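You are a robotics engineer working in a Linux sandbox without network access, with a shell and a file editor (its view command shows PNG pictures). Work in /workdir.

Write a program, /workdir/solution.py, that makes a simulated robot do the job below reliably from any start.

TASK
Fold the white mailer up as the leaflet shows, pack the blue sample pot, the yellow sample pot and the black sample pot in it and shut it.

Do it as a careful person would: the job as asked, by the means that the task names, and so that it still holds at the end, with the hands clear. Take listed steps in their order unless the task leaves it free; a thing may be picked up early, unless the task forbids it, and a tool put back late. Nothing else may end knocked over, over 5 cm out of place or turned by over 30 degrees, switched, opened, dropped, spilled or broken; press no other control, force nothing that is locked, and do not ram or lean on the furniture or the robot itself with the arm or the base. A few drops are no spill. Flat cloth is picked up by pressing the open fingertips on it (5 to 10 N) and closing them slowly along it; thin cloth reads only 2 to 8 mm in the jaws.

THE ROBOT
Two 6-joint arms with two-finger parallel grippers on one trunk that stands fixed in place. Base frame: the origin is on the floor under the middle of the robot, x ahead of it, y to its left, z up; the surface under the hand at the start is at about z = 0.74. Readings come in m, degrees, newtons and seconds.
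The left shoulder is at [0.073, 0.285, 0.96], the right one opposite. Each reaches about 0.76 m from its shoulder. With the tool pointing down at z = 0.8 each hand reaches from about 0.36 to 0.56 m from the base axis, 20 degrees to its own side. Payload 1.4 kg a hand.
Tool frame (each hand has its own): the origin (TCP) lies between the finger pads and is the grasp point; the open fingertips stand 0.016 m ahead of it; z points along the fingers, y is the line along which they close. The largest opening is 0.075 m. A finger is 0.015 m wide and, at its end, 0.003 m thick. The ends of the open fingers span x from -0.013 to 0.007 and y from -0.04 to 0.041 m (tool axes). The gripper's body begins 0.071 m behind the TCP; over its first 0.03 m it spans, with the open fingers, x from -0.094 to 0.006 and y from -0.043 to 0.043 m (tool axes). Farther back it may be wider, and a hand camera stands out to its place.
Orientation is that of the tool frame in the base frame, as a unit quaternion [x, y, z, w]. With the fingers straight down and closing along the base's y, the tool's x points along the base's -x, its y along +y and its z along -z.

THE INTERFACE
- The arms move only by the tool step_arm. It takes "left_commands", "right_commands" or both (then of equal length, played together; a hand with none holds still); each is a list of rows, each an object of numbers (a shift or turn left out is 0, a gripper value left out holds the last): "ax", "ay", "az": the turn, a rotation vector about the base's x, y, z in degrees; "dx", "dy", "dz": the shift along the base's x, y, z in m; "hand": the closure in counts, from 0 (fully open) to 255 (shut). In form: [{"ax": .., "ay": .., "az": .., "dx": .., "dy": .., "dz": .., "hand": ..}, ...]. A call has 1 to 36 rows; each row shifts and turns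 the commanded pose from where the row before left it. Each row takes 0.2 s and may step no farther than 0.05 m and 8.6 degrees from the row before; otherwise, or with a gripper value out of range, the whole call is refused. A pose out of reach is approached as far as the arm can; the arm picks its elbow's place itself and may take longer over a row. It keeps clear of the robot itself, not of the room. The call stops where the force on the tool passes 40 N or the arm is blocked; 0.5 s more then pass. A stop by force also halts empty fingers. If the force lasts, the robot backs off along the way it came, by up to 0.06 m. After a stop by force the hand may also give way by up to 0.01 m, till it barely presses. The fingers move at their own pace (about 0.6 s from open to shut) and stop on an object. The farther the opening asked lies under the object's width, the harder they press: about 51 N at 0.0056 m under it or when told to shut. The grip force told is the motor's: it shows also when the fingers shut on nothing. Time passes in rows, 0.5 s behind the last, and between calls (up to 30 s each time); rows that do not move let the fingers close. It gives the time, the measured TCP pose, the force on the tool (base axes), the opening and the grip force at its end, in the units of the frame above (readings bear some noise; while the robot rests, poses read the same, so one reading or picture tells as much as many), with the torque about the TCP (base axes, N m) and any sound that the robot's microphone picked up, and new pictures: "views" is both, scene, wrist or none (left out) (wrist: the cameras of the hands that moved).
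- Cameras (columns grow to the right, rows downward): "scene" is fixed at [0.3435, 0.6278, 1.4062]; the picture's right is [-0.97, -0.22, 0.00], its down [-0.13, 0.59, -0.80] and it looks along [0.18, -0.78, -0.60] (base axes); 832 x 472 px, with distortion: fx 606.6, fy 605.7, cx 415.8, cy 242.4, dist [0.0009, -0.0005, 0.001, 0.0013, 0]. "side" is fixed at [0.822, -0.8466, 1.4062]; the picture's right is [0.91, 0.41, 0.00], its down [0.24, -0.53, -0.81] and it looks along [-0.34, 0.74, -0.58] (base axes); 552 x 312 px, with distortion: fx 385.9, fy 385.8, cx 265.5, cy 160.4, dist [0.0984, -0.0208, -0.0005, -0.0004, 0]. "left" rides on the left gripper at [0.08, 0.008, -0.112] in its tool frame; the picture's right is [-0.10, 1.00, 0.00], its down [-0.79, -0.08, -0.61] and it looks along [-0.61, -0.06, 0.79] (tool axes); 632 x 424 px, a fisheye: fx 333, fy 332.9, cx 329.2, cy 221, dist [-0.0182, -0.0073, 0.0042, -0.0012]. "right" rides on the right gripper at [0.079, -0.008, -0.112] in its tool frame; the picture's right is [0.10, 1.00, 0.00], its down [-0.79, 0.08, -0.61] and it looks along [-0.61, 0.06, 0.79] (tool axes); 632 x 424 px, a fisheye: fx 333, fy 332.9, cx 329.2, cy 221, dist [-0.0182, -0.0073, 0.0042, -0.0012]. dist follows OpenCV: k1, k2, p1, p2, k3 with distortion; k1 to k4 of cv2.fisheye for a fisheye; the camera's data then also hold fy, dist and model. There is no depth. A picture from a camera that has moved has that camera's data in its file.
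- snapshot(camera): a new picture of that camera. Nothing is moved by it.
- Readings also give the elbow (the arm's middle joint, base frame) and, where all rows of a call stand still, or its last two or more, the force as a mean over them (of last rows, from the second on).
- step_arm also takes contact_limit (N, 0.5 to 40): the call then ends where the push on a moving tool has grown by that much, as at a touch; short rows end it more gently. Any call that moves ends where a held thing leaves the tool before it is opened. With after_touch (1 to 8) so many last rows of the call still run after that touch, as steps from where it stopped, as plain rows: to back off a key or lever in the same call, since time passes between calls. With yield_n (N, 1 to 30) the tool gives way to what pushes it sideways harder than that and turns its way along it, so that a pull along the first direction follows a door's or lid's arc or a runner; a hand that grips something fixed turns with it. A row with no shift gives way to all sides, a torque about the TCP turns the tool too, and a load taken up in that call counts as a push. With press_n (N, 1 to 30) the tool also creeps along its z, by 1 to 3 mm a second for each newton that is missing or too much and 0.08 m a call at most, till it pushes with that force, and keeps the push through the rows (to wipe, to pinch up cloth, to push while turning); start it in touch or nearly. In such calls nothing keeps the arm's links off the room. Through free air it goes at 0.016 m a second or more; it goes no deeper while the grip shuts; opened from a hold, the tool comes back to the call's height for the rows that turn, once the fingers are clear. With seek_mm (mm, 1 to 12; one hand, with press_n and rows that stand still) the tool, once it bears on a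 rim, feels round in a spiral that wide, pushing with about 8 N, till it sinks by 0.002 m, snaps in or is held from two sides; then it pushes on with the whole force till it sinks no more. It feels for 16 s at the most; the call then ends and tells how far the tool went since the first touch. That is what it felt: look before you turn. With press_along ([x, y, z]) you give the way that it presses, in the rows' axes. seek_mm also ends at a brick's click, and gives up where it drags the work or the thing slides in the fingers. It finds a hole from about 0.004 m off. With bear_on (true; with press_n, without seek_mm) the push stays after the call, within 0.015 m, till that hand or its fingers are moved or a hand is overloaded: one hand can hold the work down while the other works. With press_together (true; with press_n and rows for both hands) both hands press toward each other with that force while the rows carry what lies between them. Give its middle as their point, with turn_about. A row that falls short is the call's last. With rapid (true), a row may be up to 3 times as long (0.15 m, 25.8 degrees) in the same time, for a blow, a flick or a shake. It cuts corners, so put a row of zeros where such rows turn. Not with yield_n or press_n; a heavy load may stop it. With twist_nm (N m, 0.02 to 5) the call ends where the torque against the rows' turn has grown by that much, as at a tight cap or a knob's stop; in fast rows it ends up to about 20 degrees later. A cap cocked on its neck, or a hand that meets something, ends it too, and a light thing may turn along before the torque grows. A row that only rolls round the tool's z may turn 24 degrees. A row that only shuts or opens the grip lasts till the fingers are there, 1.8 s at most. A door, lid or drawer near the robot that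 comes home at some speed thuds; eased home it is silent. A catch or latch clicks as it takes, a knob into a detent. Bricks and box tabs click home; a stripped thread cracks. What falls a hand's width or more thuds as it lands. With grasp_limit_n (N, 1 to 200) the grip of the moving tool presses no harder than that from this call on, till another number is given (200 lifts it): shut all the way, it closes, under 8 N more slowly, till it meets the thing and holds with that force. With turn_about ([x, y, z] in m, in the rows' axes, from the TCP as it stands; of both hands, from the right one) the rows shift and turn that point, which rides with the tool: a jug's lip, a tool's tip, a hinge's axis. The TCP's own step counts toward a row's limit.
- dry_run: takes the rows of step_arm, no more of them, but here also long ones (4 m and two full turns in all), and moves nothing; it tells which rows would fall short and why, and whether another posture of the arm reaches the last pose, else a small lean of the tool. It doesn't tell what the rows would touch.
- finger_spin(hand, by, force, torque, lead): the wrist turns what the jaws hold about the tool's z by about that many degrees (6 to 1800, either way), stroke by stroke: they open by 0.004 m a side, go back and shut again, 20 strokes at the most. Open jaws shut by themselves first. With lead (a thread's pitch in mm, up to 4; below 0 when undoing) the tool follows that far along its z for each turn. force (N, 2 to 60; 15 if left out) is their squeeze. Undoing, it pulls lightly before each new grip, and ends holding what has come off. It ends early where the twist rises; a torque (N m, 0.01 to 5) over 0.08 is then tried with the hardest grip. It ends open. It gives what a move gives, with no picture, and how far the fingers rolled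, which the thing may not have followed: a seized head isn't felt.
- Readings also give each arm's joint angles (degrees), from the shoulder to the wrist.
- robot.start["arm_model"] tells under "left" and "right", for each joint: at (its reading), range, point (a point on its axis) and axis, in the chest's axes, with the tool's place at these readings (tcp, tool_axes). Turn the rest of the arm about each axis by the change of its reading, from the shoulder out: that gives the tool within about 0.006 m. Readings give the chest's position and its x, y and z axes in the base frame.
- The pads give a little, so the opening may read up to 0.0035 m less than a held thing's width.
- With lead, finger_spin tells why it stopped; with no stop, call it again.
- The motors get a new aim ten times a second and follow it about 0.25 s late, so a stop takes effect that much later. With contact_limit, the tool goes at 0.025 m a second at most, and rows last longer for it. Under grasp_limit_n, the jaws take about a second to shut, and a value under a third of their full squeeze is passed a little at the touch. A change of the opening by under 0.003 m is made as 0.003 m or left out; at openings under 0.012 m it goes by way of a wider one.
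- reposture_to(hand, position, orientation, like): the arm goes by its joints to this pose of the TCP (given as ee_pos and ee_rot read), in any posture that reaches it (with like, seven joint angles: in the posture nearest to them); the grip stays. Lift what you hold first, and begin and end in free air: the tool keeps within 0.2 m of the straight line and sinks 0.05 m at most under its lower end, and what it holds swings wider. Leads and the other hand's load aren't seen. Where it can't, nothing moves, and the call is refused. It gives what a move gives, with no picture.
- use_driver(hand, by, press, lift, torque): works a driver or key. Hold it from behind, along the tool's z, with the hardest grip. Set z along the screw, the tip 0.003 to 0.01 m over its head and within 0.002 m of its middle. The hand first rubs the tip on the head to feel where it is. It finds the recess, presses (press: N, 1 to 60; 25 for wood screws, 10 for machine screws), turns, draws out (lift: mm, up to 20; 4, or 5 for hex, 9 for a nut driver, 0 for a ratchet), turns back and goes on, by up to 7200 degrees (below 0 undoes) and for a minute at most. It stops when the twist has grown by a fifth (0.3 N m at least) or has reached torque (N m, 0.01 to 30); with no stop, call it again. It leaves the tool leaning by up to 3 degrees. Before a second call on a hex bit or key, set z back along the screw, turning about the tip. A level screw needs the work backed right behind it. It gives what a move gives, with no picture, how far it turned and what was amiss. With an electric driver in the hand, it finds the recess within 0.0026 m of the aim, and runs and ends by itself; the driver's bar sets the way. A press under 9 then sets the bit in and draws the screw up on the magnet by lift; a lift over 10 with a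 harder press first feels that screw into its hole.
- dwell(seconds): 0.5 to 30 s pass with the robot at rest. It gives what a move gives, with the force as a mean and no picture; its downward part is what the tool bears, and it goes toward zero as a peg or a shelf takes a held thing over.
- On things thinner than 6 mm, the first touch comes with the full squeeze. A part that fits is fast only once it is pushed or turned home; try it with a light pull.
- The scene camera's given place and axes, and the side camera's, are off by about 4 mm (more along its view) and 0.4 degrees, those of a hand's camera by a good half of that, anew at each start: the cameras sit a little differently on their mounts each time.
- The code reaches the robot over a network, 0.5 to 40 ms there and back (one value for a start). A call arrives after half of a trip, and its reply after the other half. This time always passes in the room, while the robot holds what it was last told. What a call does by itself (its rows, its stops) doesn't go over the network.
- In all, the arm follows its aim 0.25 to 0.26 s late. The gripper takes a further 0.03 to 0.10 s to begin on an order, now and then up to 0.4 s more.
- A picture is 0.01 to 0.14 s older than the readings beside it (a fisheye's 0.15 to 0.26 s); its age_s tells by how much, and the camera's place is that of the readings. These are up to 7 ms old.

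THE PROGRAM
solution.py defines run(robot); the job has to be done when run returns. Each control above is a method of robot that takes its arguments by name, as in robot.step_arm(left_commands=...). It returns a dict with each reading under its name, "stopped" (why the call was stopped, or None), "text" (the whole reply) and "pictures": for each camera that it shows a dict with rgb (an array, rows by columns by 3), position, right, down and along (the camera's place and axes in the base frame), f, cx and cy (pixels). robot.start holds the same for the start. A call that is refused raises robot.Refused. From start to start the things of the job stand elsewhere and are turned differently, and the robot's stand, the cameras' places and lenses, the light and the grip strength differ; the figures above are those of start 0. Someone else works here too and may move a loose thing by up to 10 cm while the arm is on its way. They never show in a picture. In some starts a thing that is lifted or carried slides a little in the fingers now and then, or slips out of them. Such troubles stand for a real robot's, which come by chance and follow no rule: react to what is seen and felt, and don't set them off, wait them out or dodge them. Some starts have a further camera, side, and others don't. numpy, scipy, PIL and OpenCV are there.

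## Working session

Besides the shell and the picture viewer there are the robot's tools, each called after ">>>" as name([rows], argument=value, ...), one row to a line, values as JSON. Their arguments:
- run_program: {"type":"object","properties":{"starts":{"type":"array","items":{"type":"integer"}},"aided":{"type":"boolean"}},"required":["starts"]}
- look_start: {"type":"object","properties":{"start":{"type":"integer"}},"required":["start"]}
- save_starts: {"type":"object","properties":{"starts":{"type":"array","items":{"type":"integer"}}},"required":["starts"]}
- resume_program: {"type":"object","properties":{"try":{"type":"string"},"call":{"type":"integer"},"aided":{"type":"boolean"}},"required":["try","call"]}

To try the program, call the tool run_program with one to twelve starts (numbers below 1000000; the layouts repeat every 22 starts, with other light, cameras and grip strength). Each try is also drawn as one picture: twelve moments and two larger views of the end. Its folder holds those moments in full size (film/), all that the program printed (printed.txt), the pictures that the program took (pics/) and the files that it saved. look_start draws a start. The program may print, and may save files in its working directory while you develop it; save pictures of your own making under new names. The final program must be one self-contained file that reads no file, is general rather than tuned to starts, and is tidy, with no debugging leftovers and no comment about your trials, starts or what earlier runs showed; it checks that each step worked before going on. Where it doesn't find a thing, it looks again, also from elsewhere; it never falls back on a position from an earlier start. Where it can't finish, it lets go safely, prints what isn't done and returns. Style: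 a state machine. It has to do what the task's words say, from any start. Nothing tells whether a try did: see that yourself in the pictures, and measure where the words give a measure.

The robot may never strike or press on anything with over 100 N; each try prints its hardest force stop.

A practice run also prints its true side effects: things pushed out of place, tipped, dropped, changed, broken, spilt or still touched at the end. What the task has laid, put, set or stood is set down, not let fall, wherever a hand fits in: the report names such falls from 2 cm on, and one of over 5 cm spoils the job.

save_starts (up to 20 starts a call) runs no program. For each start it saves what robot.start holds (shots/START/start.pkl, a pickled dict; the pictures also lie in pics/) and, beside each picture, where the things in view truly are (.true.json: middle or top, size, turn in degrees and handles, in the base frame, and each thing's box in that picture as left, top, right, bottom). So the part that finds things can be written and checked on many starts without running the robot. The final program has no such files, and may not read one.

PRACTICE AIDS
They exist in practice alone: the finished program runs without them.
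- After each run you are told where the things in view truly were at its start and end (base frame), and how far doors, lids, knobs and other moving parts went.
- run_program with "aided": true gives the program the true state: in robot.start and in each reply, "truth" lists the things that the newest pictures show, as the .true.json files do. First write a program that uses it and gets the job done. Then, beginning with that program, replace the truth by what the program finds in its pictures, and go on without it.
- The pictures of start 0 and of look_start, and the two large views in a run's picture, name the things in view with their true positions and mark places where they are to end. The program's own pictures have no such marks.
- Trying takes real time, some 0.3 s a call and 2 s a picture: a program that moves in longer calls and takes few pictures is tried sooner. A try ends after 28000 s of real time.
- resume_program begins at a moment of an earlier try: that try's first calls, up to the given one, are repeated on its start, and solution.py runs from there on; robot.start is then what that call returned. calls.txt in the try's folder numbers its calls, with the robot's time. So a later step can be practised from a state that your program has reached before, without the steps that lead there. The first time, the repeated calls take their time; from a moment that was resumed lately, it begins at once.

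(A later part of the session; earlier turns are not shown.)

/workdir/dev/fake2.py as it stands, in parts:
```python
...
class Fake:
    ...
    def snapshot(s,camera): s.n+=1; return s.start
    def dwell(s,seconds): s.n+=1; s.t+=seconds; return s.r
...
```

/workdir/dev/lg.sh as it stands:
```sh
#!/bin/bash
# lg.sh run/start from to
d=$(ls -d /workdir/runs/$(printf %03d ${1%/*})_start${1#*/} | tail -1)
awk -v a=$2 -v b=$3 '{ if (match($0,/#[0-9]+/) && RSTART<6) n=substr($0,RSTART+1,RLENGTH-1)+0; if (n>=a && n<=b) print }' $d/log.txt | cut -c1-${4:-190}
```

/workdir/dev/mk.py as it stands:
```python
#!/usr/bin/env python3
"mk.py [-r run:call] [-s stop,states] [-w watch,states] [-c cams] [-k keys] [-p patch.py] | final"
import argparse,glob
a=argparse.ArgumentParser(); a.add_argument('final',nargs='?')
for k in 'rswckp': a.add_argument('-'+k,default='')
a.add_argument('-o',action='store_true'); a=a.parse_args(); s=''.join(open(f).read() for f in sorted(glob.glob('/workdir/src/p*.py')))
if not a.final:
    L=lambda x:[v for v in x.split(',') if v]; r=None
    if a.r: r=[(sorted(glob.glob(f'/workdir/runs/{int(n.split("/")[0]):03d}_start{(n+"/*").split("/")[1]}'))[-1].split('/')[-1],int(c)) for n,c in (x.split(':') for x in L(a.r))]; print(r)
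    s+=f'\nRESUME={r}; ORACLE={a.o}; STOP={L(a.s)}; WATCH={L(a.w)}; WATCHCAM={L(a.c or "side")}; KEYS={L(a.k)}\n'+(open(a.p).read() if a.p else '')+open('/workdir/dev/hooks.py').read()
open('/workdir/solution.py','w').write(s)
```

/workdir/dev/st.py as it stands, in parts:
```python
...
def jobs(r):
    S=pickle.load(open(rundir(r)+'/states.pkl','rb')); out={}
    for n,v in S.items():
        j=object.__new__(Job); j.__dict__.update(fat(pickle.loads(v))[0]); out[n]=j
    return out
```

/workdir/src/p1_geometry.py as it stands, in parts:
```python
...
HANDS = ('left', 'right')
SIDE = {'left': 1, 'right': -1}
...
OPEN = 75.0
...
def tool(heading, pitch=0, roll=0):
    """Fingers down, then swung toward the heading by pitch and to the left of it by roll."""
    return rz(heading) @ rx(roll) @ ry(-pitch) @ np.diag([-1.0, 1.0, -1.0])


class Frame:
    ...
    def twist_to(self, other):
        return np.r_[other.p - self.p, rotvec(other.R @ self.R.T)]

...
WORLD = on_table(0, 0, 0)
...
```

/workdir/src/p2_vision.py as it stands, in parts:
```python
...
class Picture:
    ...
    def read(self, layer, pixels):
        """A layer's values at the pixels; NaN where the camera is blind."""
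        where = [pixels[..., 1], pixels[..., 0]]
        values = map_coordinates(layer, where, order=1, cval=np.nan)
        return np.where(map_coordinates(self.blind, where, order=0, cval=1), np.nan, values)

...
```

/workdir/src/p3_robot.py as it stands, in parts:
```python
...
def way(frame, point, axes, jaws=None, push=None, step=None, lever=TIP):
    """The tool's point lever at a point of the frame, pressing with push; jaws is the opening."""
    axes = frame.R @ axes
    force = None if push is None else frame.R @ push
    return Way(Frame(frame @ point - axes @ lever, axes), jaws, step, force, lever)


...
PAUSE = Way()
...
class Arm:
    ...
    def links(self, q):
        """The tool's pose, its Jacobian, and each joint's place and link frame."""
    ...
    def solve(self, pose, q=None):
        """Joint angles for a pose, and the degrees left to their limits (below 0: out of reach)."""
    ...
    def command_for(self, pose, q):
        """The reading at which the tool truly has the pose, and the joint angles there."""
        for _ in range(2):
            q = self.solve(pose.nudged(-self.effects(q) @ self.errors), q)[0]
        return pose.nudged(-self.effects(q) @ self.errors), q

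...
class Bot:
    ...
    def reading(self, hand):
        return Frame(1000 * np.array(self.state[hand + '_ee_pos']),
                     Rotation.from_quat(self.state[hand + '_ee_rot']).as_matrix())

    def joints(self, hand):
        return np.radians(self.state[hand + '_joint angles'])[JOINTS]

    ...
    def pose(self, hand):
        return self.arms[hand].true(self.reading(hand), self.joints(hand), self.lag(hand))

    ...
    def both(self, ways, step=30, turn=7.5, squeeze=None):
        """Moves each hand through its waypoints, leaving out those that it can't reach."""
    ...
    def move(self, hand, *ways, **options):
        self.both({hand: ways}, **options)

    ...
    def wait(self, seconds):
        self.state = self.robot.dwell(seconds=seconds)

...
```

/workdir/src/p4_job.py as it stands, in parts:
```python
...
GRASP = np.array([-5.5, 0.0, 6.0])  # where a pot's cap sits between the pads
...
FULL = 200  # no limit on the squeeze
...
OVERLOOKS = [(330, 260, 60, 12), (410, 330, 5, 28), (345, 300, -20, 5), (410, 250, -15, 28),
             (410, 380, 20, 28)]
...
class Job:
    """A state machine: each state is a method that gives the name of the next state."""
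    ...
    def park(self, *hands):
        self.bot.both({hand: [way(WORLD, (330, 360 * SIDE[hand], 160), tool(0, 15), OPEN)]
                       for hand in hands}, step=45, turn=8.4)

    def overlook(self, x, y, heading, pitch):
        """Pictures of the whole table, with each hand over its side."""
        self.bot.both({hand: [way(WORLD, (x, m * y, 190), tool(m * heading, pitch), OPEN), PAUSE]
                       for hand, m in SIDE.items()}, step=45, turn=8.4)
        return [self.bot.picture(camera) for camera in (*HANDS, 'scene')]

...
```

View /workdir/runs/092_start53/film.png

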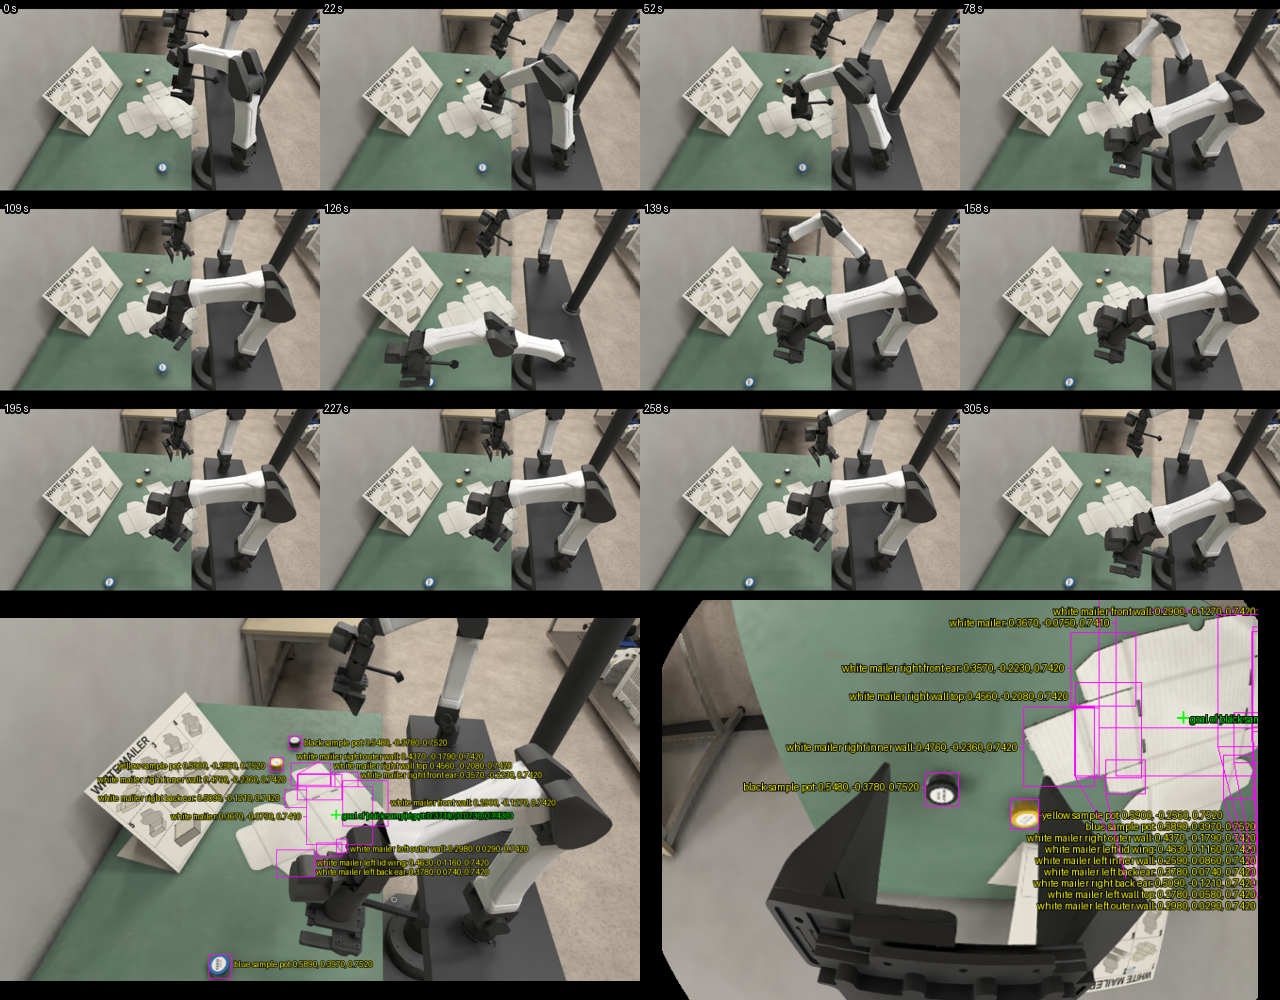

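View /workdir/dev/m1.png

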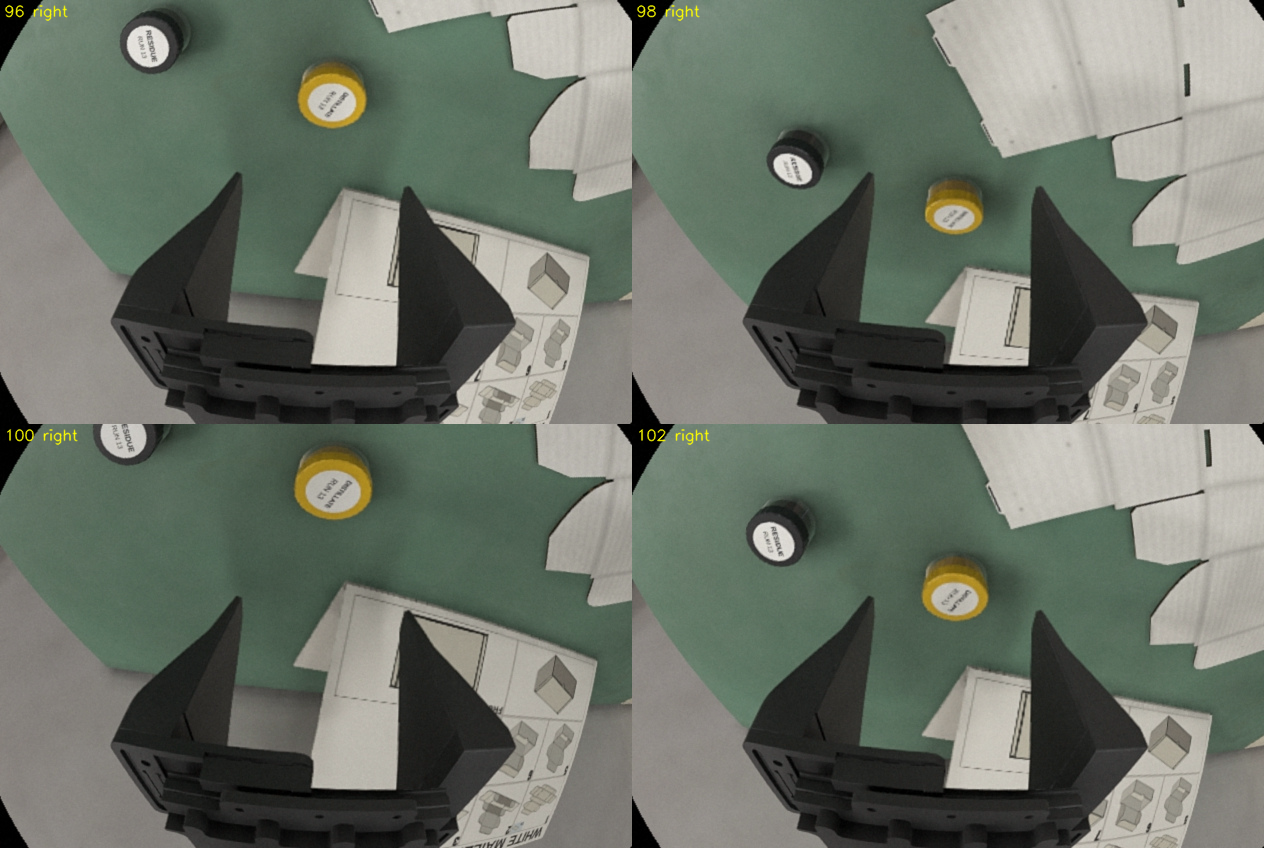

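```bash
cd /workdir; sed -n '94,113p' runs/092_start53/calls.txt | cut -c1-330; cat dev/st.py; dev/lg.sh 92/53 135 141 400
```

```text
94 130.5 s snapshot
95 134.1 s step_arm
96 134.2 s snapshot
97 135.4 s step_arm
98 135.4 s snapshot
99 137.2 s step_arm
100 137.3 s snapshot
101 138.5 s step_arm
102 138.6 s snapshot
103 139.6 s step_arm
104 140.4 s reposture_to
105 142.5 s step_arm
106 144.0 s step_arm
107 144.8 s step_arm
108 145.9 s step_arm
109 147.5 s step_arm
110 148.5 s step_arm
111 151.0 s step_arm
112 152.9 s step_arm
113 155.3 s step_arm
import sys,pickle,glob,numpy as np
exec(''.join(open(f).read() for f in sorted(glob.glob('/workdir/src/p*.py'))))
np.set_printoptions(precision=1,suppress=True,linewidth=200)
def fat(o):
    if type(o) is dict and '__c' in o: x=object.__new__(globals()[o['__c']]); x.__dict__.update(fat(o['d'])); return x
    if type(o) is dict: return {k:fat(v) for k,v in o.items()}
    if type(o) in(list,tuple): return type(o)(map(fat,o))
    return o
def rundir(r):
    n,_,s=r.partition('/'); return sorted(glob.glob(f'/workdir/runs/{int(n):03d}_start{s or "*"}'))[-1]
def jobs(r):
    S=pickle.load(open(rundir(r)+'/states.pkl','rb')); out={}
    for n,v in S.items():
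        j=object.__new__(Job); j.__dict__.update(fat(pickle.loads(v))[0]); out[n]=j
    return out
   #135 r(74 -268 62) o(-30 15 -0.3) e(16 -9 23) F(-2 1 -1) w74.6
   #136 r(67 -263 69) o(-30 12 -0.3) e(-7 5 -53) F(1 -1 -1) w74.6 ! right hand SHORT: row 2 (row 2: the arm can't take that pose from this posture; short by 0.029 m and 2.0 degrees)
  #137 anchor right 
   #138 r(-160 -239 171) o(-33 23 -2.3) e(17 -16 6) F(-3 4 -3) w74.6 ! stopped in row 6 (right hand): the arm was blocked (hand on the robot'
   #139 r(-177 -225 224) o(-33 23 -2.5) e(1 -0 -3) F(-3 4 -3) w74.6 ! stopped in row 4 (right hand): the arm was blocked; the commanded pose
#139 t=181 real=203 == clear_pots right
   #140 l(159 298 190) o(27 12 -0.6) e(-1 0 0) F(0 1 0) w74.6 r(-136 -136 184) o(-93 10 -1.5) e(-11 3 -5) F(-2 1 -3) w74.6 ! stopped in row 9 (right hand): the arm was blocked; the commanded pose
clear_pots: stopped in row 9 (right hand): the arm was blocked; the commanded pose is now the measured one
   #141 l(147 292 246) o(27 12 -0.2) e(-0 -1 -3) F(-2 2 -3) w74.6
```

```bash
cd /workdir; cat > dev/t.py <<'E'
exec(open('/workdir/dev/st.py').read())
np.set_printoptions(precision=2,suppress=True,linewidth=200)
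J=jobs('92/53')
for n,j in J.items():
    st=j.bot.state
    print(n,j.state,np.array(st['right_joint angles']),np.array(st['right_ee_pos']), (j.bot.arms['right'].links(j.bot.joints('right'))[0].twist_to(j.bot.reading('right'))*[1,1,1,57,57,57]))
j=J[86]
for h in HANDS:
    a=j.bot.arms[h]; print(h,a.errors/a.SPREAD); print(np.degrees(a.low),np.degrees(a.high))
a=j.bot.arms['right']
for x in (450,500,530,553,573,600):
  for p in (15,24):
    t=way(WORLD,(x,-260,85),tool(3,p),lever=GRASP); c,q=a.command_for(t.pose,j.bot.joints('right')); print(x,p,t.pose.twist_to(c)*[1,1,1,57,57,57],np.degrees(q),a.solve(c,q)[1])
E
python3 dev/t.py
```

```text
0 survey [12.   8.   0.  88.3 84.2 89.7 12.1] [ 0.31 -0.24  1.01] [ 0.11  0.01  0.1   0.04  0.03 -0.02]
2 calibrate [-12.3  -2.4   0.  120.8  47.2  87.3 -11.7] [ 0.32 -0.36  0.92] [-0.16  0.35 -0.29  0.02  0.05  0.03]
71 clear_pots [  6.9 -12.8   0.  124.2  57.8  66.1 -49.6] [ 0.28 -0.24  0.94] [ 0.17  0.03  0.25  0.12 -0.07 -0.04]
86 clear_pots [ -5.5   8.7   0.  105.   45.5  88.2  -0.7] [ 0.41 -0.33  0.94] [ 0.18 -0.04  0.51  0.04  0.02  0.04]
112 clear_pots [-12.7  -0.6   0.  107.6  64.2  84.6 -12.2] [ 0.32 -0.35  0.97] [ 0.17 -0.1   0.08 -0.04 -0.12  0.07]
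139 clear_pots [-12.4  -3.4   0.  108.4  58.9  85.6 -12.4] [ 0.34 -0.36  0.98] [ 0.2  -0.27  0.27  0.   -0.02 -0.05]
146 clear_pots [-13.    6.4   0.  109.5  56.2  83.8 -12.6] [ 0.34 -0.36  0.93] [ 0.   -0.2   0.2   0.08  0.01 -0.03]
176 clear_pots [-13.    0.    0.  108.3  65.3  85.3 -12.7] [ 0.31 -0.35  0.96] [ 0.54  0.26  0.01  0.06 -0.05 -0.08]
204 clear_pots [-12.7   0.    0.  107.8  62.1  85.5 -12.9] [ 0.33 -0.36  0.96] [ 0.04  0.37 -0.05  0.05  0.05 -0.02]
234 clear_pots [-12.7  -3.2   0.  107.3  60.1  85.6 -11.9] [ 0.33 -0.36  0.98] [-0.5   0.02  0.18  0.01  0.04  0.07]
left [ 0.28  0.38  0.31 -1.53  0.12 -0.58 -0.84 -0.08  0.15  0.52 -1.32 -0.17  0.6   0.08  0.29  0.29  0.07 -0.    0.84  0.33 -0.07 -0.99  0.1   0.2  -0.21 -0.07  0.06 -0.09  0.17  0.01 -0.03  0.1  -0.29
 -0.11  0.19 -0.28  0.14 -0.08  0.38  0.07  0.51 -0.89 -1.27  0.19 -0.01]
[-148.  -88.    2.  -88.    2. -118.] [173. 118. 175.  88. 178. 118.]
right [ 0.17 -0.49  0.1  -4.81  1.72  0.48 -3.29  0.58 -0.04  0.49 -0.88  0.1   1.02  0.51  0.49  0.49  0.01 -0.01  0.85  0.48  0.05 -1.35  0.17  0.34  0.23 -0.61 -0.45 -0.73  0.21 -0.   -0.38  0.28 -1.61
 -1.21  0.1  -0.94 -0.91  0.17 -0.09  0.37  1.05 -1.35 -1.16  0.07 -0.13]
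[-148.  -88.    2.  -88.    2. -118.] [173. 118. 175.  88. 178. 118.]
450 15 [ 8.75 -5.21 -1.34  1.47  7.32  0.68] [ 4.15 35.71 92.01 44.53 88.23  0.82] 43.437837276625835
450 24 [ 8.76 -5.29 -5.91  1.27  7.32  1.03] [  4.25  28.84 104.93  29.49  88.46   0.78] 58.491265760930915
500 15 [ 9.03 -5.3  -1.43  1.53  7.21  0.68] [ 3.67 46.6  73.15 52.4  88.11  0.35] 35.57655964968045
500 24 [ 9.13 -5.36 -6.02  1.33  7.21  1.04] [ 3.73 38.57 88.9  35.69 88.26  0.3 ] 52.301895498579135
530 15 [ 9.11 -5.37 -1.42  1.56  7.15  0.68] [ 3.43 54.59 58.53 58.98 88.05  0.12] 29.00668733008422
530 24 [ 9.31 -5.42 -6.01  1.36  7.15  1.04] [ 3.47 45.01 77.63 40.46 88.15  0.06] 47.54233524367369
553 15 [ 9.08 -5.45 -1.4   1.58  7.1   0.69] [ 3.26 62.73 43.06 66.26 88.01 -0.04] 21.714480987742924
553 24 [ 9.4  -5.48 -5.98  1.38  7.1   1.04] [ 3.29 50.57 67.58 44.92 88.08 -0.1 ] 43.091751360271445
573 15 [ 8.71 -5.53 -1.61  1.59  7.06  0.7 ] [ 3.13 77.51 13.77 80.43 87.98 -0.17] -90
573 24 [ 9.44 -5.54 -5.93  1.4   7.06  1.04] [ 3.15 56.18 57.13 49.72 88.03 -0.23] 38.30343289320044
600 15 [ 8.81 -5.53 -2.18  1.58  7.04  0.75] [ 2.98 75.14 19.75 75.63 87.95 -0.32] -90
600 24 [ 9.37 -5.64 -5.86  1.42  7.    1.05] [ 2.98 66.7  36.9  59.36 87.96 -0.38] 28.641789929718524
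```

```bash
cd /workdir; cat > dev/pb.py <<'E'
def _cp(s):
    b=s.bot
    def show(t): print(t,b.state['time_s'],np.array(b.state['right_joint angles']),b.reading('right').p-b.commands['right'].p, b.state['stopped'])
    b.both({hand: [way(WORLD, (410, m*330, 190), tool(m*5, 28), OPEN), PAUSE] for hand, m in SIDE.items()}, step=45, turn=8.4)
    show('over')
    b.overlook=None
    s.overlook(*OVERLOOKS[0]); show('o0'); s.overlook(*OVERLOOKS[1]); show('o1')
    b.move('right',way(WORLD,(553,-260,85),tool(3,15),OPEN,lever=GRASP),PAUSE,squeeze=FULL); show('out')
    for i in range(12):
        b.wait(0.5); show('w')
    for i in range(4):
        b.wait(5); show('W')
    s.park('right'); show('park')
    for i in range(8):
        b.wait(0.5); show('w')
    raise KeyboardInterrupt
Job.clear_pots=_cp
E
python3 dev/mk.py -r 92/53:86 -p dev/pb.py
```

```text
[('092_start53', 86)]
```

>>> resume_program(try="092_start53", call=86, aided=true)

```text
start 53: the program ran to its end; ended at 179 s after 35 calls; force stops 0; side effects: none; picture: runs/093_start53/film.png
truly, at the start (base frame, m): white mailer middle [0.367, -0.077, 0.741], turned -57.0 degrees; blue sample pot middle [0.37, 0.309, 0.752], turned -81.0 degrees; white mailer inside top [0.37, -0.074, 0.743], turned -57.0 degrees; yellow sample pot middle [0.583, -0.261, 0.752], turned -25.0 degrees; black sample pot middle [0.548, -0.378, 0.752], turned 2.0 degrees; white mailer left wall top middle [0.279, 0.057, 0.741], turned to 0.0 degrees (shut 90.0, open 0.0); white mailer left outer wall middle [0.298, 0.028, 0.741], turned to 0.0 degrees (shut 90.0, open 0.0); white mailer left inner wall middle [0.26, 0.086, 0.741], turned to 0.0 degrees (shut 90.0, open 0.0); white mailer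 left front ear middle [0.226, -0.029, 0.741], turned to -0.0 degrees (shut 90.0, open 0.0); white mailer left back ear middle [0.379, 0.072, 0.741], turned to 0.0 degrees (shut 90.0, open 0.0); white mailer front wall middle [0.29, -0.128, 0.741], turned to 0.0 degrees (shut 90.0, open 0.0); white mailer right front ear middle [0.355, -0.225, 0.741], turned to -0.0 degrees (shut 90.0, open 0.0); white mailer back wall middle [0.445, -0.025, 0.741], turned to -0.0 degrees (shut 90.0, open 0.0); white mailer left lid wing middle [0.464, 0.113, 0.741], turned to 0.0 degrees (shut 90.0, open 0.0); white mailer right outer wall middle [0.436, -0.181, 0.741], turned to 0.0 degrees (shut 90.0, open 0.0); white mailer right wall top middle [0.455, -0.21, 0.741], turned to 0.0 degrees (shut 90.0, open 0.0)
truly, at the end (base frame, m): white mailer middle [0.367, -0.077, 0.741], turned -57.0 degrees; blue sample pot middle [0.589, 0.397, 0.752], turned -74.0 degrees; white mailer inside top [0.37, -0.074, 0.743], turned -57.0 degrees; yellow sample pot middle [0.583, -0.261, 0.752], turned -25.0 degrees; black sample pot middle [0.548, -0.378, 0.752], turned 2.0 degrees; white mailer right front ear middle [0.355, -0.225, 0.741], turned to -0.0 degrees (shut 90.0, open 0.0); white mailer right inner wall middle [0.474, -0.239, 0.741], turned to 0.0 degrees (shut 90.0, open 0.0); white mailer right wall top middle [0.455, -0.21, 0.741], turned to 0.0 degrees (shut 90.0, open 0.0); white mailer right outer wall middle [0.436, -0.181, 0.741], turned to 0.0 degrees (shut 90.0, open 0.0); white mailer front wall middle [0.29, -0.128, 0.741], turned to 0.0 degrees (shut 90.0, open 0.0); white mailer left lid wing middle [0.464, 0.113, 0.741], turned to 0.0 degrees (shut 90.0, open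 0.0); white mailer left back ear middle [0.379, 0.072, 0.741], turned to 0.0 degrees (shut 90.0, open 0.0); white mailer right back ear middle [0.508, -0.124, 0.741], turned to 0.0 degrees (shut 90.0, open 0.0); white mailer left inner wall middle [0.26, 0.086, 0.741], turned to 0.0 degrees (shut 90.0, open 0.0); white mailer left wall top middle [0.279, 0.057, 0.741], turned to 0.0 degrees (shut 90.0, open 0.0); white mailer tuck flap middle [0.594, 0.073, 0.741], turned to -0.0 degrees (shut 90.0, open 0.0)
truly, parts that move: white mailer left wall top turns from 90 (shut) to 0 (open) degrees: 0 at the start, 0 to 0 on the way, 0 at the end; white mailer left outer wall turns from 90 (shut) to 0 (open) degrees: 0 at the start, 0 to 0 on the way, 0 at the end; white mailer left inner wall turns from 90 (shut) to 0 (open) degrees: 0 at the start, 0 to 0 on the way, 0 at the end; white mailer left front ear turns from 90 (shut) to 0 (open) degrees: -0 at the start, -0 to -0 on the way, -0 at the end; white mailer left back ear turns from 90 (shut) to 0 (open) degrees: 0 at the start, 0 to 0 on the way, 0 at the end; white mailer front wall turns from 90 (shut) to 0 (open) degrees: 0 at the start, 0 to 0 on the way, 0 at the end; white mailer right front ear turns from 90 (shut) to 0 (open) degrees: -0 at the start, -0 to -0 on the way, -0 at the end; white mailer back wall turns from 90 (shut) to 0 (open) degrees: -0 at the start, -0 to -0 on the way, -0 at the end
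w 179.2 [-12.7   6.6   0.  112.8  53.5  85.5 -12.5] [-0.4 -1.  -6.3] None #121 t=179 real=40 end
```

```bash
cd /workdir; cat runs/093_start53/log.txt | cut -c1-160
```

```text
resume ('092_start53', 86) 0.0
#86 t=0 real=0 == clear_pots right
   #87 l(262 316 182) o(-28 27 -0.0) e(-2 3 -8) F(-1 1 -3) w74.6 r(-95 -240 189) o(-38 28 -0.4) e(1 0 -1) F(-1 1 0) w74.6
over 127.4 [ -5.4   8.7   0.  105.   45.5  88.2  -0.7] [ 0.2  0.7 -0.8] None
   #88 l(161 297 189) o(27 12 0.0) e(2 -0 -1) F(-0 1 -0) w74.6 r(-124 -141 189) o(-93 12 -0.2) e(1 -2 -1) F(0 -1 1) w74.6
o0 129.6 [  5.3   8.6   0.  101.9  71.9  98.9  64.4] [ 1.8 -1.5 -0.9] None
   #92 l(265 312 191) o(-28 28 0.3) e(1 -1 1) F(0 -0 1) w74.6 r(-97 -241 191) o(-38 28 -0.4) e(-1 -0 1) F(2 -0 2) w74.6
o1 132.1 [ -5.6   8.5   0.  104.8  45.9  88.1  -1.1] [-0.8 -0.6  1.2] None
   #96 r(54 -261 65) o(-30 13 -0.3) e(-6 -0 -7) F(7 -4 1) w74.6
out 134.6 [ 3.  64.1  0.  42.  67.8 88.2 -0.1] [-4.9 -3.7 -7. ] None
w 135.6 [ 3.  64.2  0.  42.  67.3 88.2 -0.1] [-3.  -3.8 -7.5] None
w 136.7 [ 3.  64.2  0.  42.5 67.3 88.2 -0.1] [-4.9 -3.7 -9.5] None
w 137.7 [ 3.  64.2  0.  42.5 67.3 88.2 -0.1] [-5.  -3.7 -9.5] None
w 138.7 [ 3.  64.2  0.  42.5 67.3 88.2 -0.1] [-5.  -3.6 -9.5] None
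w 139.8 [ 3.  64.2  0.  42.5 67.3 88.2 -0.1] [-5.  -3.6 -9.5] None
w 140.8 [ 3.  64.2  0.  42.5 67.3 88.2 -0.1] [-5.1 -3.5 -9.6] None
w 141.8 [ 3.  64.2  0.  42.6 67.2 88.2 -0.1] [-5.1 -3.5 -9.5] None
w 142.9 [ 3.  64.1  0.  42.6 67.2 88.2 -0.1] [-5.1 -3.5 -9.4] None
w 143.9 [ 3.  64.1  0.  42.6 67.2 88.2 -0.1] [-5.1 -3.5 -9.4] None
w 144.9 [ 3.  64.1  0.  42.6 67.2 88.2 -0.1] [-5.1 -3.5 -9.4] None
w 146.0 [ 3.  64.1  0.  42.6 67.2 88.2 -0.1] [-5.2 -3.4 -9.4] None
w 147.0 [ 3.  64.1  0.  42.6 67.2 88.2 -0.1] [-5.2 -3.4 -9.4] None
W 152.6 [ 3.  64.   0.  42.7 67.2 88.2 -0.1] [-5.3 -3.3 -9.3] None
W 158.1 [ 3.  64.   0.  42.8 67.2 88.2 -0.1] [-5.3 -3.2 -9.1] None
W 163.6 [ 3.  63.9  0.  42.8 67.1 88.2 -0.1] [-5.4 -3.2 -8.9] None
W 169.2 [ 3.  63.9  0.  42.9 67.1 88.2 -0.1] [-5.4 -3.1 -8.7] None
   #113 r(-178 -225 155) o(-33 15 -0.7) e(1 -2 -6) F(2 -1 -2) w74.6
park 170.9 [-12.6   6.6   0.  112.7  53.1  85.5 -12.5] [ 1.9 -1.4 -5.9] None
w 172.0 [-12.6   6.6   0.  113.4  53.5  85.5 -12.5] [-3.5 -0.2 -9. ] None
w 173.0 [-12.6   6.6   0.  112.9  53.5  85.5 -12.5] [-1.2 -0.7 -6.9] None
w 174.0 [-12.6   6.6   0.  112.9  53.5  85.5 -12.5] [-1.1 -0.7 -6.8] None
w 175.1 [-12.6   6.6   0.  112.9  53.5  85.5 -12.5] [-1.  -0.8 -6.7] None
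w 176.1 [-12.7   6.6   0.  112.9  53.5  85.5 -12.5] [-0.9 -0.8 -6.6] None
w 177.1 [-12.7   6.6   0.  112.8  53.5  85.5 -12.5] [-0.8 -0.9 -6.5] None
w 178.2 [-12.7   6.6   0.  112.8  53.5  85.5 -12.5] [-0.7 -0.9 -6.4] None
w 179.2 [-12.7   6.6   0.  112.8  53.5  85.5 -12.5] [-0.4 -1.  -6.3] None
#121 t=179 real=40 end
```

```bash
cd /workdir; cat > solution.py <<'E'
import numpy as np, time
def run(robot):
    f=open('log.txt','w')
    def show(r): print(r.get('time_s'),r.get('right_joint angles'),r.get('right_ee_pos'),r.get('right_ft_force'),file=f,flush=True)
    show(robot.start)
    for i in range(25):
        r=robot.snapshot(camera='scene'); show(r)
        if i==0: print(r['text'],file=f)
    for i in range(12):
        show(robot.dwell(seconds=0.5))
    for i in range(3):
        show(robot.dwell(seconds=5))
E
```

```text
(no output)
```

>>> resume_program(try="092_start53", call=109, aided=false)

```text
start 53: the program ran to its end; ended at 178 s after 40 calls; force stops 0; side effects: none; picture: runs/094_start53/film.png
truly, at the start (base frame, m): white mailer middle [0.367, -0.077, 0.741], turned -57.0 degrees; blue sample pot middle [0.37, 0.309, 0.752], turned -81.0 degrees; white mailer inside top [0.37, -0.074, 0.743], turned -57.0 degrees; yellow sample pot middle [0.583, -0.261, 0.752], turned -25.0 degrees; black sample pot middle [0.548, -0.378, 0.752], turned 2.0 degrees; white mailer left wall top middle [0.279, 0.057, 0.741], turned to 0.0 degrees (shut 90.0, open 0.0); white mailer left outer wall middle [0.298, 0.028, 0.741], turned to 0.0 degrees (shut 90.0, open 0.0); white mailer left inner wall middle [0.26, 0.086, 0.741], turned to 0.0 degrees (shut 90.0, open 0.0); white mailer left front ear middle [0.226, -0.029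, 0.741], turned to -0.0 degrees (shut 90.0, open 0.0); white mailer left back ear middle [0.379, 0.072, 0.741], turned to 0.0 degrees (shut 90.0, open 0.0); white mailer front wall middle [0.29, -0.128, 0.741], turned to 0.0 degrees (shut 90.0, open 0.0); white mailer right front ear middle [0.355, -0.225, 0.741], turned to -0.0 degrees (shut 90.0, open 0.0); white mailer back wall middle [0.445, -0.025, 0.741], turned to -0.0 degrees (shut 90.0, open 0.0); white mailer left lid wing middle [0.464, 0.113, 0.741], turned to 0.0 degrees (shut 90.0, open 0.0); white mailer right outer wall middle [0.436, -0.181, 0.741], turned to 0.0 degrees (shut 90.0, open 0.0); white mailer right wall top middle [0.455, -0.21, 0.741], turned to 0.0 degrees (shut 90.0, open 0.0)
truly, at the end (base frame, m): white mailer middle [0.367, -0.077, 0.741], turned -57.0 degrees; blue sample pot middle [0.589, 0.397, 0.752], turned -74.0 degrees; white mailer inside top [0.37, -0.074, 0.743], turned -57.0 degrees; yellow sample pot middle [0.583, -0.261, 0.752], turned -25.0 degrees; black sample pot middle [0.548, -0.378, 0.752], turned 2.0 degrees; white mailer right inner wall middle [0.474, -0.239, 0.741], turned to 0.0 degrees (shut 90.0, open 0.0); white mailer right wall top middle [0.455, -0.21, 0.741], turned to 0.0 degrees (shut 90.0, open 0.0); white mailer right back ear middle [0.508, -0.124, 0.741], turned to 0.0 degrees (shut 90.0, open 0.0); white mailer right outer wall middle [0.436, -0.181, 0.741], turned to 0.0 degrees (shut 90.0, open 0.0); white mailer right lid wing middle [0.58, -0.063, 0.741], turned to 0.0 degrees (shut 90.0, open 0.0); white mailer right front ear middle [0.355, -0.225, 0.741], turned to -0.0 degrees (shut 90.0, open 0.0); white mailer back wall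 middle [0.445, -0.025, 0.741], turned to -0.0 degrees (shut 90.0, open 0.0); white mailer lid middle [0.521, 0.025, 0.741], turned to -0.0 degrees (shut 90.0, open 0.0); white mailer front wall middle [0.29, -0.128, 0.741], turned to 0.0 degrees (shut 90.0, open 0.0); leaflet middle [0.821, -0.044, 0.873], turned -101.0 degrees; white mailer left lid wing middle [0.464, 0.113, 0.741], turned to 0.0 degrees (shut 90.0, open 0.0)
truly, parts that move: white mailer left wall top turns from 90 (shut) to 0 (open) degrees: 0 at the start, 0 to 0 on the way, 0 at the end; white mailer left outer wall turns from 90 (shut) to 0 (open) degrees: 0 at the start, 0 to 0 on the way, 0 at the end; white mailer left inner wall turns from 90 (shut) to 0 (open) degrees: 0 at the start, 0 to 0 on the way, 0 at the end; white mailer left front ear turns from 90 (shut) to 0 (open) degrees: -0 at the start, -0 to -0 on the way, -0 at the end; white mailer left back ear turns from 90 (shut) to 0 (open) degrees: 0 at the start, 0 to 0 on the way, 0 at the end; white mailer front wall turns from 90 (shut) to 0 (open) degrees: 0 at the start, 0 to 0 on the way, 0 at the end; white mailer right front ear turns from 90 (shut) to 0 (open) degrees: -0 at the start, -0 to -0 on the way, -0 at the end; white mailer back wall turns from 90 (shut) to 0 (open) degrees: -0 at the start, -0 to -0 on the way, -0 at the end
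```

```bash
cd /workdir; cat runs/094_start53/log.txt | cut -c1-160
```

```text
147.5 [3.4, 65.4, 0.0, 35.5, 66.2, 88.2, -0.2] [0.5812, -0.2638, 0.8377] [-5.5, -0.3, -1.7]
None None None None
taken
None None None None
None None None None
None None None None
None None None None
None None None None
None None None None
None None None None
None None None None
None None None None
None None None None
None None None None
None None None None
None None None None
None None None None
None None None None
None None None None
None None None None
None None None None
None None None None
None None None None
None None None None
None None None None
None None None None
None None None None
149.7 [3.4, 64.7, 0.0, 36.2, 66.1, 88.2, -0.2] [0.5801, -0.2639, 0.8411] [-12.8, -0.2, -1.5]
150.8 [3.4, 64.7, 0.0, 35.8, 66.1, 88.2, -0.2] [0.5825, -0.2641, 0.8435] [-12.6, -0.2, -0.9]
151.8 [3.4, 64.7, 0.0, 35.7, 66.1, 88.2, -0.2] [0.5825, -0.2641, 0.8435] [-12.0, 0.1, -2.3]
152.8 [3.4, 64.7, 0.0, 35.7, 66.1, 88.2, -0.2] [0.5826, -0.2641, 0.8435] [-10.9, -0.7, -1.7]
153.9 [3.4, 64.7, 0.0, 35.7, 66.1, 88.2, -0.2] [0.5826, -0.2641, 0.8435] [-12.6, 0.0, -1.5]
154.9 [3.4, 64.8, 0.0, 35.7, 66.1, 88.2, -0.2] [0.5827, -0.2641, 0.8435] [-10.5, -0.5, -1.3]
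155.9 [3.4, 64.8, 0.0, 35.6, 66.1, 88.2, -0.2] [0.5827, -0.264, 0.8435] [-11.8, -0.2, -0.9]
157.0 [3.4, 64.8, 0.0, 35.6, 66.1, 88.2, -0.2] [0.5828, -0.264, 0.8435] [-10.3, -0.9, -1.1]
158.0 [3.4, 64.8, 0.0, 35.6, 66.1, 88.2, -0.2] [0.5828, -0.264, 0.8435] [-9.9, -0.8, -1.2]
159.0 [3.4, 64.8, 0.0, 35.6, 66.2, 88.2, -0.2] [0.5828, -0.264, 0.8435] [-10.9, -1.2, 0.1]
160.1 [3.4, 64.8, 0.0, 35.5, 66.2, 88.2, -0.2] [0.5829, -0.264, 0.8435] [-10.0, -0.1, -0.4]
161.1 [3.4, 64.8, 0.0, 35.5, 66.2, 88.2, -0.2] [0.5829, -0.264, 0.8435] [-10.7, -0.4, -0.5]
166.6 [3.4, 64.9, 0.0, 35.4, 66.2, 88.2, -0.2] [0.5829, -0.2638, 0.8431] [-9.7, 0.1, -0.8]
172.2 [3.4, 64.9, 0.0, 35.3, 66.2, 88.2, -0.2] [0.583, -0.2638, 0.8431] [-8.2, -0.6, -0.4]
177.7 [3.4, 65.0, 0.0, 35.2, 66.3, 88.2, -0.2] [0.5831, -0.2638, 0.8429] [-7.1, -0.6, 0.7]
```

```bash
cd /workdir; sed -n 1,200p src/p2_vision.py
```

```text
# ---------------------------------------------------------------- vision

class Picture:
    """A white-balanced picture, with its camera's pose and how uncertain that is."""

    def __init__(self, data, pose, pivot, spread, obstacles):
        self.lens = data
        self.pose = self.believed = pose
        self.pivot, self.spread, self.obstacles = pivot, spread, obstacles
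        rgb = gaussian_filter(data['rgb'].astype(np.float32), (0.7, 0.7, 0))
        low = rgb.min(-1)
        self.rgb = rgb / rgb[low >= np.percentile(low, 93)].mean(0)
        low, high = self.rgb.min(-1), self.rgb.max(-1)
        self.white = np.maximum(low - 0.5 * (high - low), 0)
        self.green = (self.rgb[..., 1] - self.rgb[..., 0]) / (high + 0.1)
        self.blind = np.zeros(low.shape, np.uint8)
        if data['model'] == 'fisheye':
            self.blind = self.gripper_mask(high)

    @staticmethod
    def gripper_mask(brightness):
        """The dark things that reach the picture's border: the own fingers and the lens's rim."""
        dark = cv2.morphologyEx(np.uint8(brightness < 0.33), cv2.MORPH_OPEN, np.ones((5, 5)))
        labels = cv2.connectedComponents(dark)[1]
        border = np.unique(np.r_[labels[-1], labels[0, [0, -1]]])
        return cv2.dilate(np.uint8(np.isin(labels, border[border > 0])), np.ones((7, 7)))

    def project(self, points):
        x, y, z = np.moveaxis(self.pose.inv() @ points, -1, 0)
        lens, d = self.lens, self.lens['dist']
        if lens['model'] == 'fisheye':
            radius = np.hypot(x, y) + 1e-9
            angle = np.minimum(np.arctan2(radius, z), 1.5)
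            scale = angle * np.polyval([d[3], d[2], d[1], d[0], 1], angle ** 2) / radius
            u, v = x * scale, y * scale
        else:
            x, y = x / np.maximum(z, 1), y / np.maximum(z, 1)
            r2 = np.minimum(x * x + y * y, 2)
            scale = np.polyval([d[4], d[1], d[0], 1], r2)
            u = x * scale + 2 * d[2] * x * y + d[3] * (r2 + 2 * x * x)
            v = y * scale + 2 * d[3] * x * y + d[2] * (r2 + 2 * y * y)
        return np.stack([lens['f'] * u + lens['cx'], lens['fy'] * v + lens['cy']], -1)

    def read(self, layer, pixels):
        """A layer's values at the pixels; NaN where the camera is blind."""
        where = [pixels[..., 1], pixels[..., 0]]
        values = map_coordinates(layer, where, order=1, cval=np.nan)
        return np.where(map_coordinates(self.blind, where, order=0, cval=1), np.nan, values)

    def unblocked(self, points):
        """Which points no arm hides."""
        rays = points - self.pose.p
        length, rays = np.linalg.norm(rays, axis=-1), unit(rays)
        clear = np.ones(length.shape, bool)
        for centre, radius in self.obstacles:
            centre = centre - self.pose.p
            along = rays @ centre
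            clear &= (along < 0) | (along > length) | (centre @ centre - along ** 2 > radius ** 2)
        return clear

    def profiles(self, mailer, below, reach):
        """Across each edge in view, how sharply the card ends at offsets of up to reach."""
        edges = mailer.edges(self.pose.p, below)
        pixels = self.project(edges.points)
        keep = self.unblocked(edges.points) & np.isfinite(self.read(self.white, pixels))
        edges, pixels = Edges(*(values[keep] for values in edges)), pixels[keep]
        slopes = self.project(edges.points[:, None] + np.eye(3)) - pixels[:, None]
        across = unit(np.einsum('nij,ni->nj', slopes, edges.tangents)) @ [[0, -1], [1, 0]]
        gains = np.einsum('nij,nj->ni', slopes, across)
        sign = np.sign((gains * edges.normals).sum(1))[:, None]
        across, gains = across * sign, gains * sign
        scale = np.linalg.norm(gains, axis=1)
        limit = np.clip(reach * scale, 1.5, 60)[:, None]
        count = int(2 * limit.max(initial=2)) + 3
        offsets = np.arange(-count, count + 1) / 2
        line = pixels[:, None] + offsets[:, None] * across[:, None]
        far_side = line + (across * (edges.cuts * scale)[:, None])[:, None]
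        white, beyond, green = (self.read(layer, where) for layer, where in (
            (self.white, line), (self.white, far_side), (self.green, far_side)))

        def fall(values):
            return (values[:, :-4] - values[:, 4:]) / (0.3 + values[:, :-4] + values[:, 4:])

        shaded = edges.shaded[:, None]
        drop = np.fmax(fall(white) * (shaded | (white[:, :-4] > 0.25)),
                       shaded * np.fmax(-0.8 * fall(beyond), green[:, 4:] - green[:, :-4]))
        offsets = offsets[2:-2]
        drop = np.nan_to_num(drop) * (1 - 0.3 * np.minimum(abs(offsets) / limit, 1) ** 2)
        drop[abs(offsets) > limit + 0.5] = 0
        return edges.points, edges.panels, gains, offsets, drop

    def measure(self, mailer, reach):
        """Edge points, their panels, pixels per mm of shift, and the offsets found (or NaN)."""
        points, panels, gains, offsets, drop = self.profiles(mailer, 'base', reach)
        best = np.clip(drop.argmax(1), 1, len(offsets) - 2)
        a, b, c = (drop[np.arange(len(best)), best + k] for k in (-1, 0, 1))
        found = offsets[best] + 0.25 * np.clip((a - c) / np.minimum(a - 2 * b + c, -1e-6), -1, 1)
        found[(b < 0.05) | (a <= 0) | (c <= 0)] = np.nan
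        return points, panels, gains, found

    def evidence(self, mailer, below='base', reach=1.5):
        """For each edge point in view, from 0 to 1, how well the picture bears it out."""
        drop = self.profiles(mailer, below, reach)[-1]
        return np.clip((drop.max(1) - 0.02) / 0.08, 0, 1)


def support(pictures, mailer, below='base'):
    """The share of the edges in view that the pictures bear out, and their number."""
    evidence = np.concatenate([picture.evidence(mailer, below) for picture in pictures])
    return evidence.sum() / (len(evidence) + 1), len(evidence)


def refine(pictures, mailer, loose, slack, reaches):
    """Fits the mailer's pose, its hinges and the cameras' poses to the edges in the pictures.

    loose is how far the pose may be off (shifts, then turns in radians), slack the same for the
    hinges, in degrees. Gives the mailer, each camera's correction and that one's covariance.
    """
    hinge_spread = np.radians([slack.get(name, 1.0) for name in HINGES])
    prior = np.linalg.inv(block_diag(np.diag(np.r_[loose, hinge_spread] ** 2),
                                     *[picture.spread for picture in pictures]))
    first = 6 + len(HINGES)
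    total = np.zeros(len(prior))
    for picture in pictures:
        picture.pose = picture.believed
    for reach in reaches:
        frames = mailer.frames()
        pivots = np.array([frames[name] @ PANELS[name].pivot for name in HINGES])
        axes = np.array([frames[name].R @ PANELS[name].axis for name in HINGES])
        blocks = []
        for k, picture in enumerate(pictures):
            points, panels, gains, found = picture.measure(mailer, reach)
            rows = np.zeros((len(points), len(prior)))
            rows[:, :6] = np.c_[gains, np.cross(points - mailer.pose.p, gains)]
            swing = np.cross(axes, points[:, None] - pivots)
            rows[:, 6:first] = np.einsum('nhi,ni->nh', swing, gains) * CARRIES[panels]
            rows[:, first + 6 * k:][:, :6] = -np.c_[gains, np.cross(points - picture.pivot, gains)]
            noise = np.hypot(0.4, 0.4 * np.linalg.norm(gains, axis=1))
            blocks.append((np.c_[rows, found] / noise[:, None])[np.isfinite(found)])
        rows, found = np.vstack(blocks)[:, :-1], np.vstack(blocks)[:, -1]
        step = np.zeros(len(prior))
        for width in np.geomspace(reach * 2, max(reach / 4, 1), 6):
            weights = 1 / (1 + ((found - rows @ step) / width) ** 2) / (8 * max(reach / 3, 1) ** 2)
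            information = prior + rows.T @ (weights[:, None] * rows)
            step = np.linalg.solve(information, rows.T @ (weights * found) - prior @ total)
        total += step
        angles = {name: mailer.angles[name] + np.degrees(change)
                  for name, change in zip(HINGES, step[6:first])}
        mailer = Mailer(mailer.pose.nudged(step[:6]), angles)
        for picture, twist in zip(pictures, step[first:].reshape(-1, 6)):
            picture.pose = picture.pose.nudged(twist, picture.pivot)
    covariance = np.linalg.inv(information)
    return mailer, total[first:].reshape(-1, 6), [
        covariance[k:k + 6, k:k + 6] for k in range(first, len(prior), 6)]


def scan(pictures, mailer, hinge, low, high):
    """The mailer with that hinge at the angle, from low to high, that fits the pictures best."""
    def score(candidate):
        return sum((picture.evidence(candidate, hinge) - 0.45).sum() for picture in pictures)

    return max((mailer.changed(angles={hinge: angle}) for angle in np.arange(low, high + 1, 3.0)),
               key=score)


def search(pictures, mailer, shift, turn, pitch):
    """The mailer moved to the best place on a grid of shifts and turns about its present one."""
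    steps = np.arange(-(shift // pitch), shift // pitch + 1) * pitch
    shifts = np.array([(x, y, 0) for x in steps for y in steps])
    count = int(np.ceil(turn / (0.35 * pitch)))
    poses = [mailer.pose @ Frame(R=rz(angle)) for angle in np.linspace(-turn, turn, 2 * count + 1)]
    scores = np.zeros((len(poses), len(shifts)))
    for picture in pictures:
        for k, pose in enumerate(poses):
            points, normals = (a[::3] for a in mailer.changed(pose).edges(picture.pose.p)[:2])
            inside, outside = (
                picture.read(picture.white, picture.project(shifts[:, None] + points + away))
                for away in (-0.6 * pitch * normals, 0.6 * pitch * normals))
            contrast = (inside - outside) / (0.3 + inside + outside)
            scores[k] += np.nansum(np.clip(contrast, -0.15, 0.15) - 0.03, 1)
    k, j = np.unravel_index(scores.argmax(), scores.shape)
    return mailer.changed(Frame(poses[k].p + shifts[j], poses[k].R))


def grid(x0, x1, y0, y1, pitch, height=0.0):
    x, y = np.meshgrid(np.arange(x0, x1, pitch), np.arange(y0, y1, pitch), indexing='ij')
    return np.dstack([x, y, np.full(x.shape, TABLE + height)])


def from_above(picture, points):
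    """The colours at a grid of points, as red, green and blue layers; NaN where not in view."""
    pixels = picture.project(points)
    clear = picture.unblocked(points)
    return [np.where(clear, picture.read(picture.rgb[..., k], pixels), np.nan) for k in range(3)]


def ring_mean(layer, inner, outer, pitch):
    steps = np.arange(-(outer // pitch), outer // pitch + 1) * pitch
    radius = np.hypot(*np.meshgrid(steps, steps))
    kernel = np.float32((radius >= inner) & (radius <= outer))
```

```bash
cd /workdir; sed -n 200,264p src/p2_vision.py; ls runs/092_start53/pics | sed -n '30,60p' | tr '\n' ' '; cat runs/092_start53/pics/096_right.json 2>/dev/null | head -40
```

```text
    kernel = np.float32((radius >= inner) & (radius <= outer))
    return cv2.filter2D(np.nan_to_num(layer).astype(np.float32), -1, kernel / kernel.sum())


def pot_scores(picture, points, pitch, colour):
    """How much each point looks like the middle of that pot's cap: a label in a coloured ring."""
    red, green, blue = from_above(picture, points)
    high = np.maximum(np.maximum(red, green), blue)
    low = np.minimum(np.minimum(red, green), blue)
    tint = {'blue': 5 * (np.minimum(blue - red - 0.3 * high, blue - green - 0.05 * high)) / high,
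            'yellow': 5 * (np.minimum(green - blue - 0.2 * high, red - green + 0.05)) / high,
            'black': np.minimum(6 * (0.42 - high), 25 * (0.07 - green + red))}[colour]
    tint = np.clip(tint, 0, 1)
    label = np.clip(4 * (low - 0.5 * (high - low) - 0.3), 0, 1)
    ring = ring_mean(tint, 16.5, 21, pitch) - ring_mean(tint, 32, 40, pitch)
    middle = ring_mean(label, 0, 15, pitch) - ring_mean(label, 16.5, 21, pitch)
    steep = np.clip((unit(picture.pose.p - points)[..., 2] - 0.35) / 0.25, 0, 1)
    return steep * np.maximum(ring, 0) * (0.35 + 0.65 * np.maximum(middle, 0))


def find_pot(pictures, colour, points, pitch, allowed=True):
    """The likeliest place of a pot among a grid of points, and its score from 0 to 1."""
    scores = np.array([pot_scores(picture, points, pitch, colour) for picture in pictures])
    scores = scores * allowed
    total = gaussian_filter(scores ** 2, (0, 6 / pitch, 6 / pitch)).sum(0)
    near = np.linalg.norm(points - points.reshape(-1, 3)[total.argmax()], axis=-1) < 15
    best = max(scores * near, key=np.max)
    weights = np.maximum(best - 0.8 * best.max(), 0)[..., None] + 1e-12
    return (points * weights).sum((0, 1))[:2] / weights.sum(), best.max()


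class Table:
    """The table top's extent, and where on it something else stands."""
    PITCH = 5.0
    POINTS = grid(100, 950, -700, 700, PITCH)

    def __init__(self, pictures, mailer, known):
        bare = np.zeros(self.POINTS.shape[:2], bool)
        for picture in pictures:
            red, green, blue = from_above(picture, self.POINTS)
            bare |= (green > 1.15 * red) & (green > 1.04 * blue) & (green > 0.15)
        bare = cv2.morphologyEx(np.uint8(bare), cv2.MORPH_OPEN, np.ones((3, 3)))
        if not bare.any():
            raise Stuck('the table was not found')
        extent = np.zeros_like(bare)
        flat = mailer.pose.inv() @ self.POINTS
        loose = np.any([within(panel, flat, 20) for panel in PANELS.values()], 0)
        for place in known:
            loose |= np.linalg.norm(self.POINTS[..., :2] - place, axis=-1) < 50
        labels = cv2.connectedComponents(np.uint8(bare | loose))[1]
        top = bare & (labels == np.bincount(labels[bare > 0]).argmax())
        cv2.fillConvexPoly(extent, cv2.convexHull(cv2.findNonZero(top)), 1)
        free = cv2.morphologyEx(np.uint8(top | loose), cv2.MORPH_CLOSE, np.ones((7, 7)))
        self.inside = cv2.distanceTransform(extent, cv2.DIST_L2, 5) * self.PITCH
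        self.room = cv2.distanceTransform(free & extent, cv2.DIST_L2, 5) * self.PITCH
        x, y = self.POINTS[..., 0], self.POINTS[..., 1]
        behind = np.uint8((free == 0) & (x > 550))
        self.far = x[(behind > 0) & (abs(y) < 300)].min(initial=950)
        self.inside *= 1 - cv2.morphologyEx(behind, cv2.MORPH_OPEN, np.ones((17, 17)))

    def value(self, layer, points):
        cells = (np.asarray(points)[..., :2] - self.POINTS[0, 0, :2]) / self.PITCH
        return map_coordinates(layer, np.moveaxis(cells, -1, 0), order=1)


026_left.png 029_left.json 029_left.png 031_left.json 031_left.png 033_left.json 033_left.png 036_left.json 036_left.png 038_left.json 038_left.png 041_left.json 041_left.png 044_right.json 044_right.png 047_right.json 047_right.png 049_right.json 049_right.png 051_right.json 051_right.png 054_right.json 054_right.png 056_right.json 056_right.png 059_right.json 059_right.png 061_right.json 061_right.png 064_right.json 064_right.png 
```

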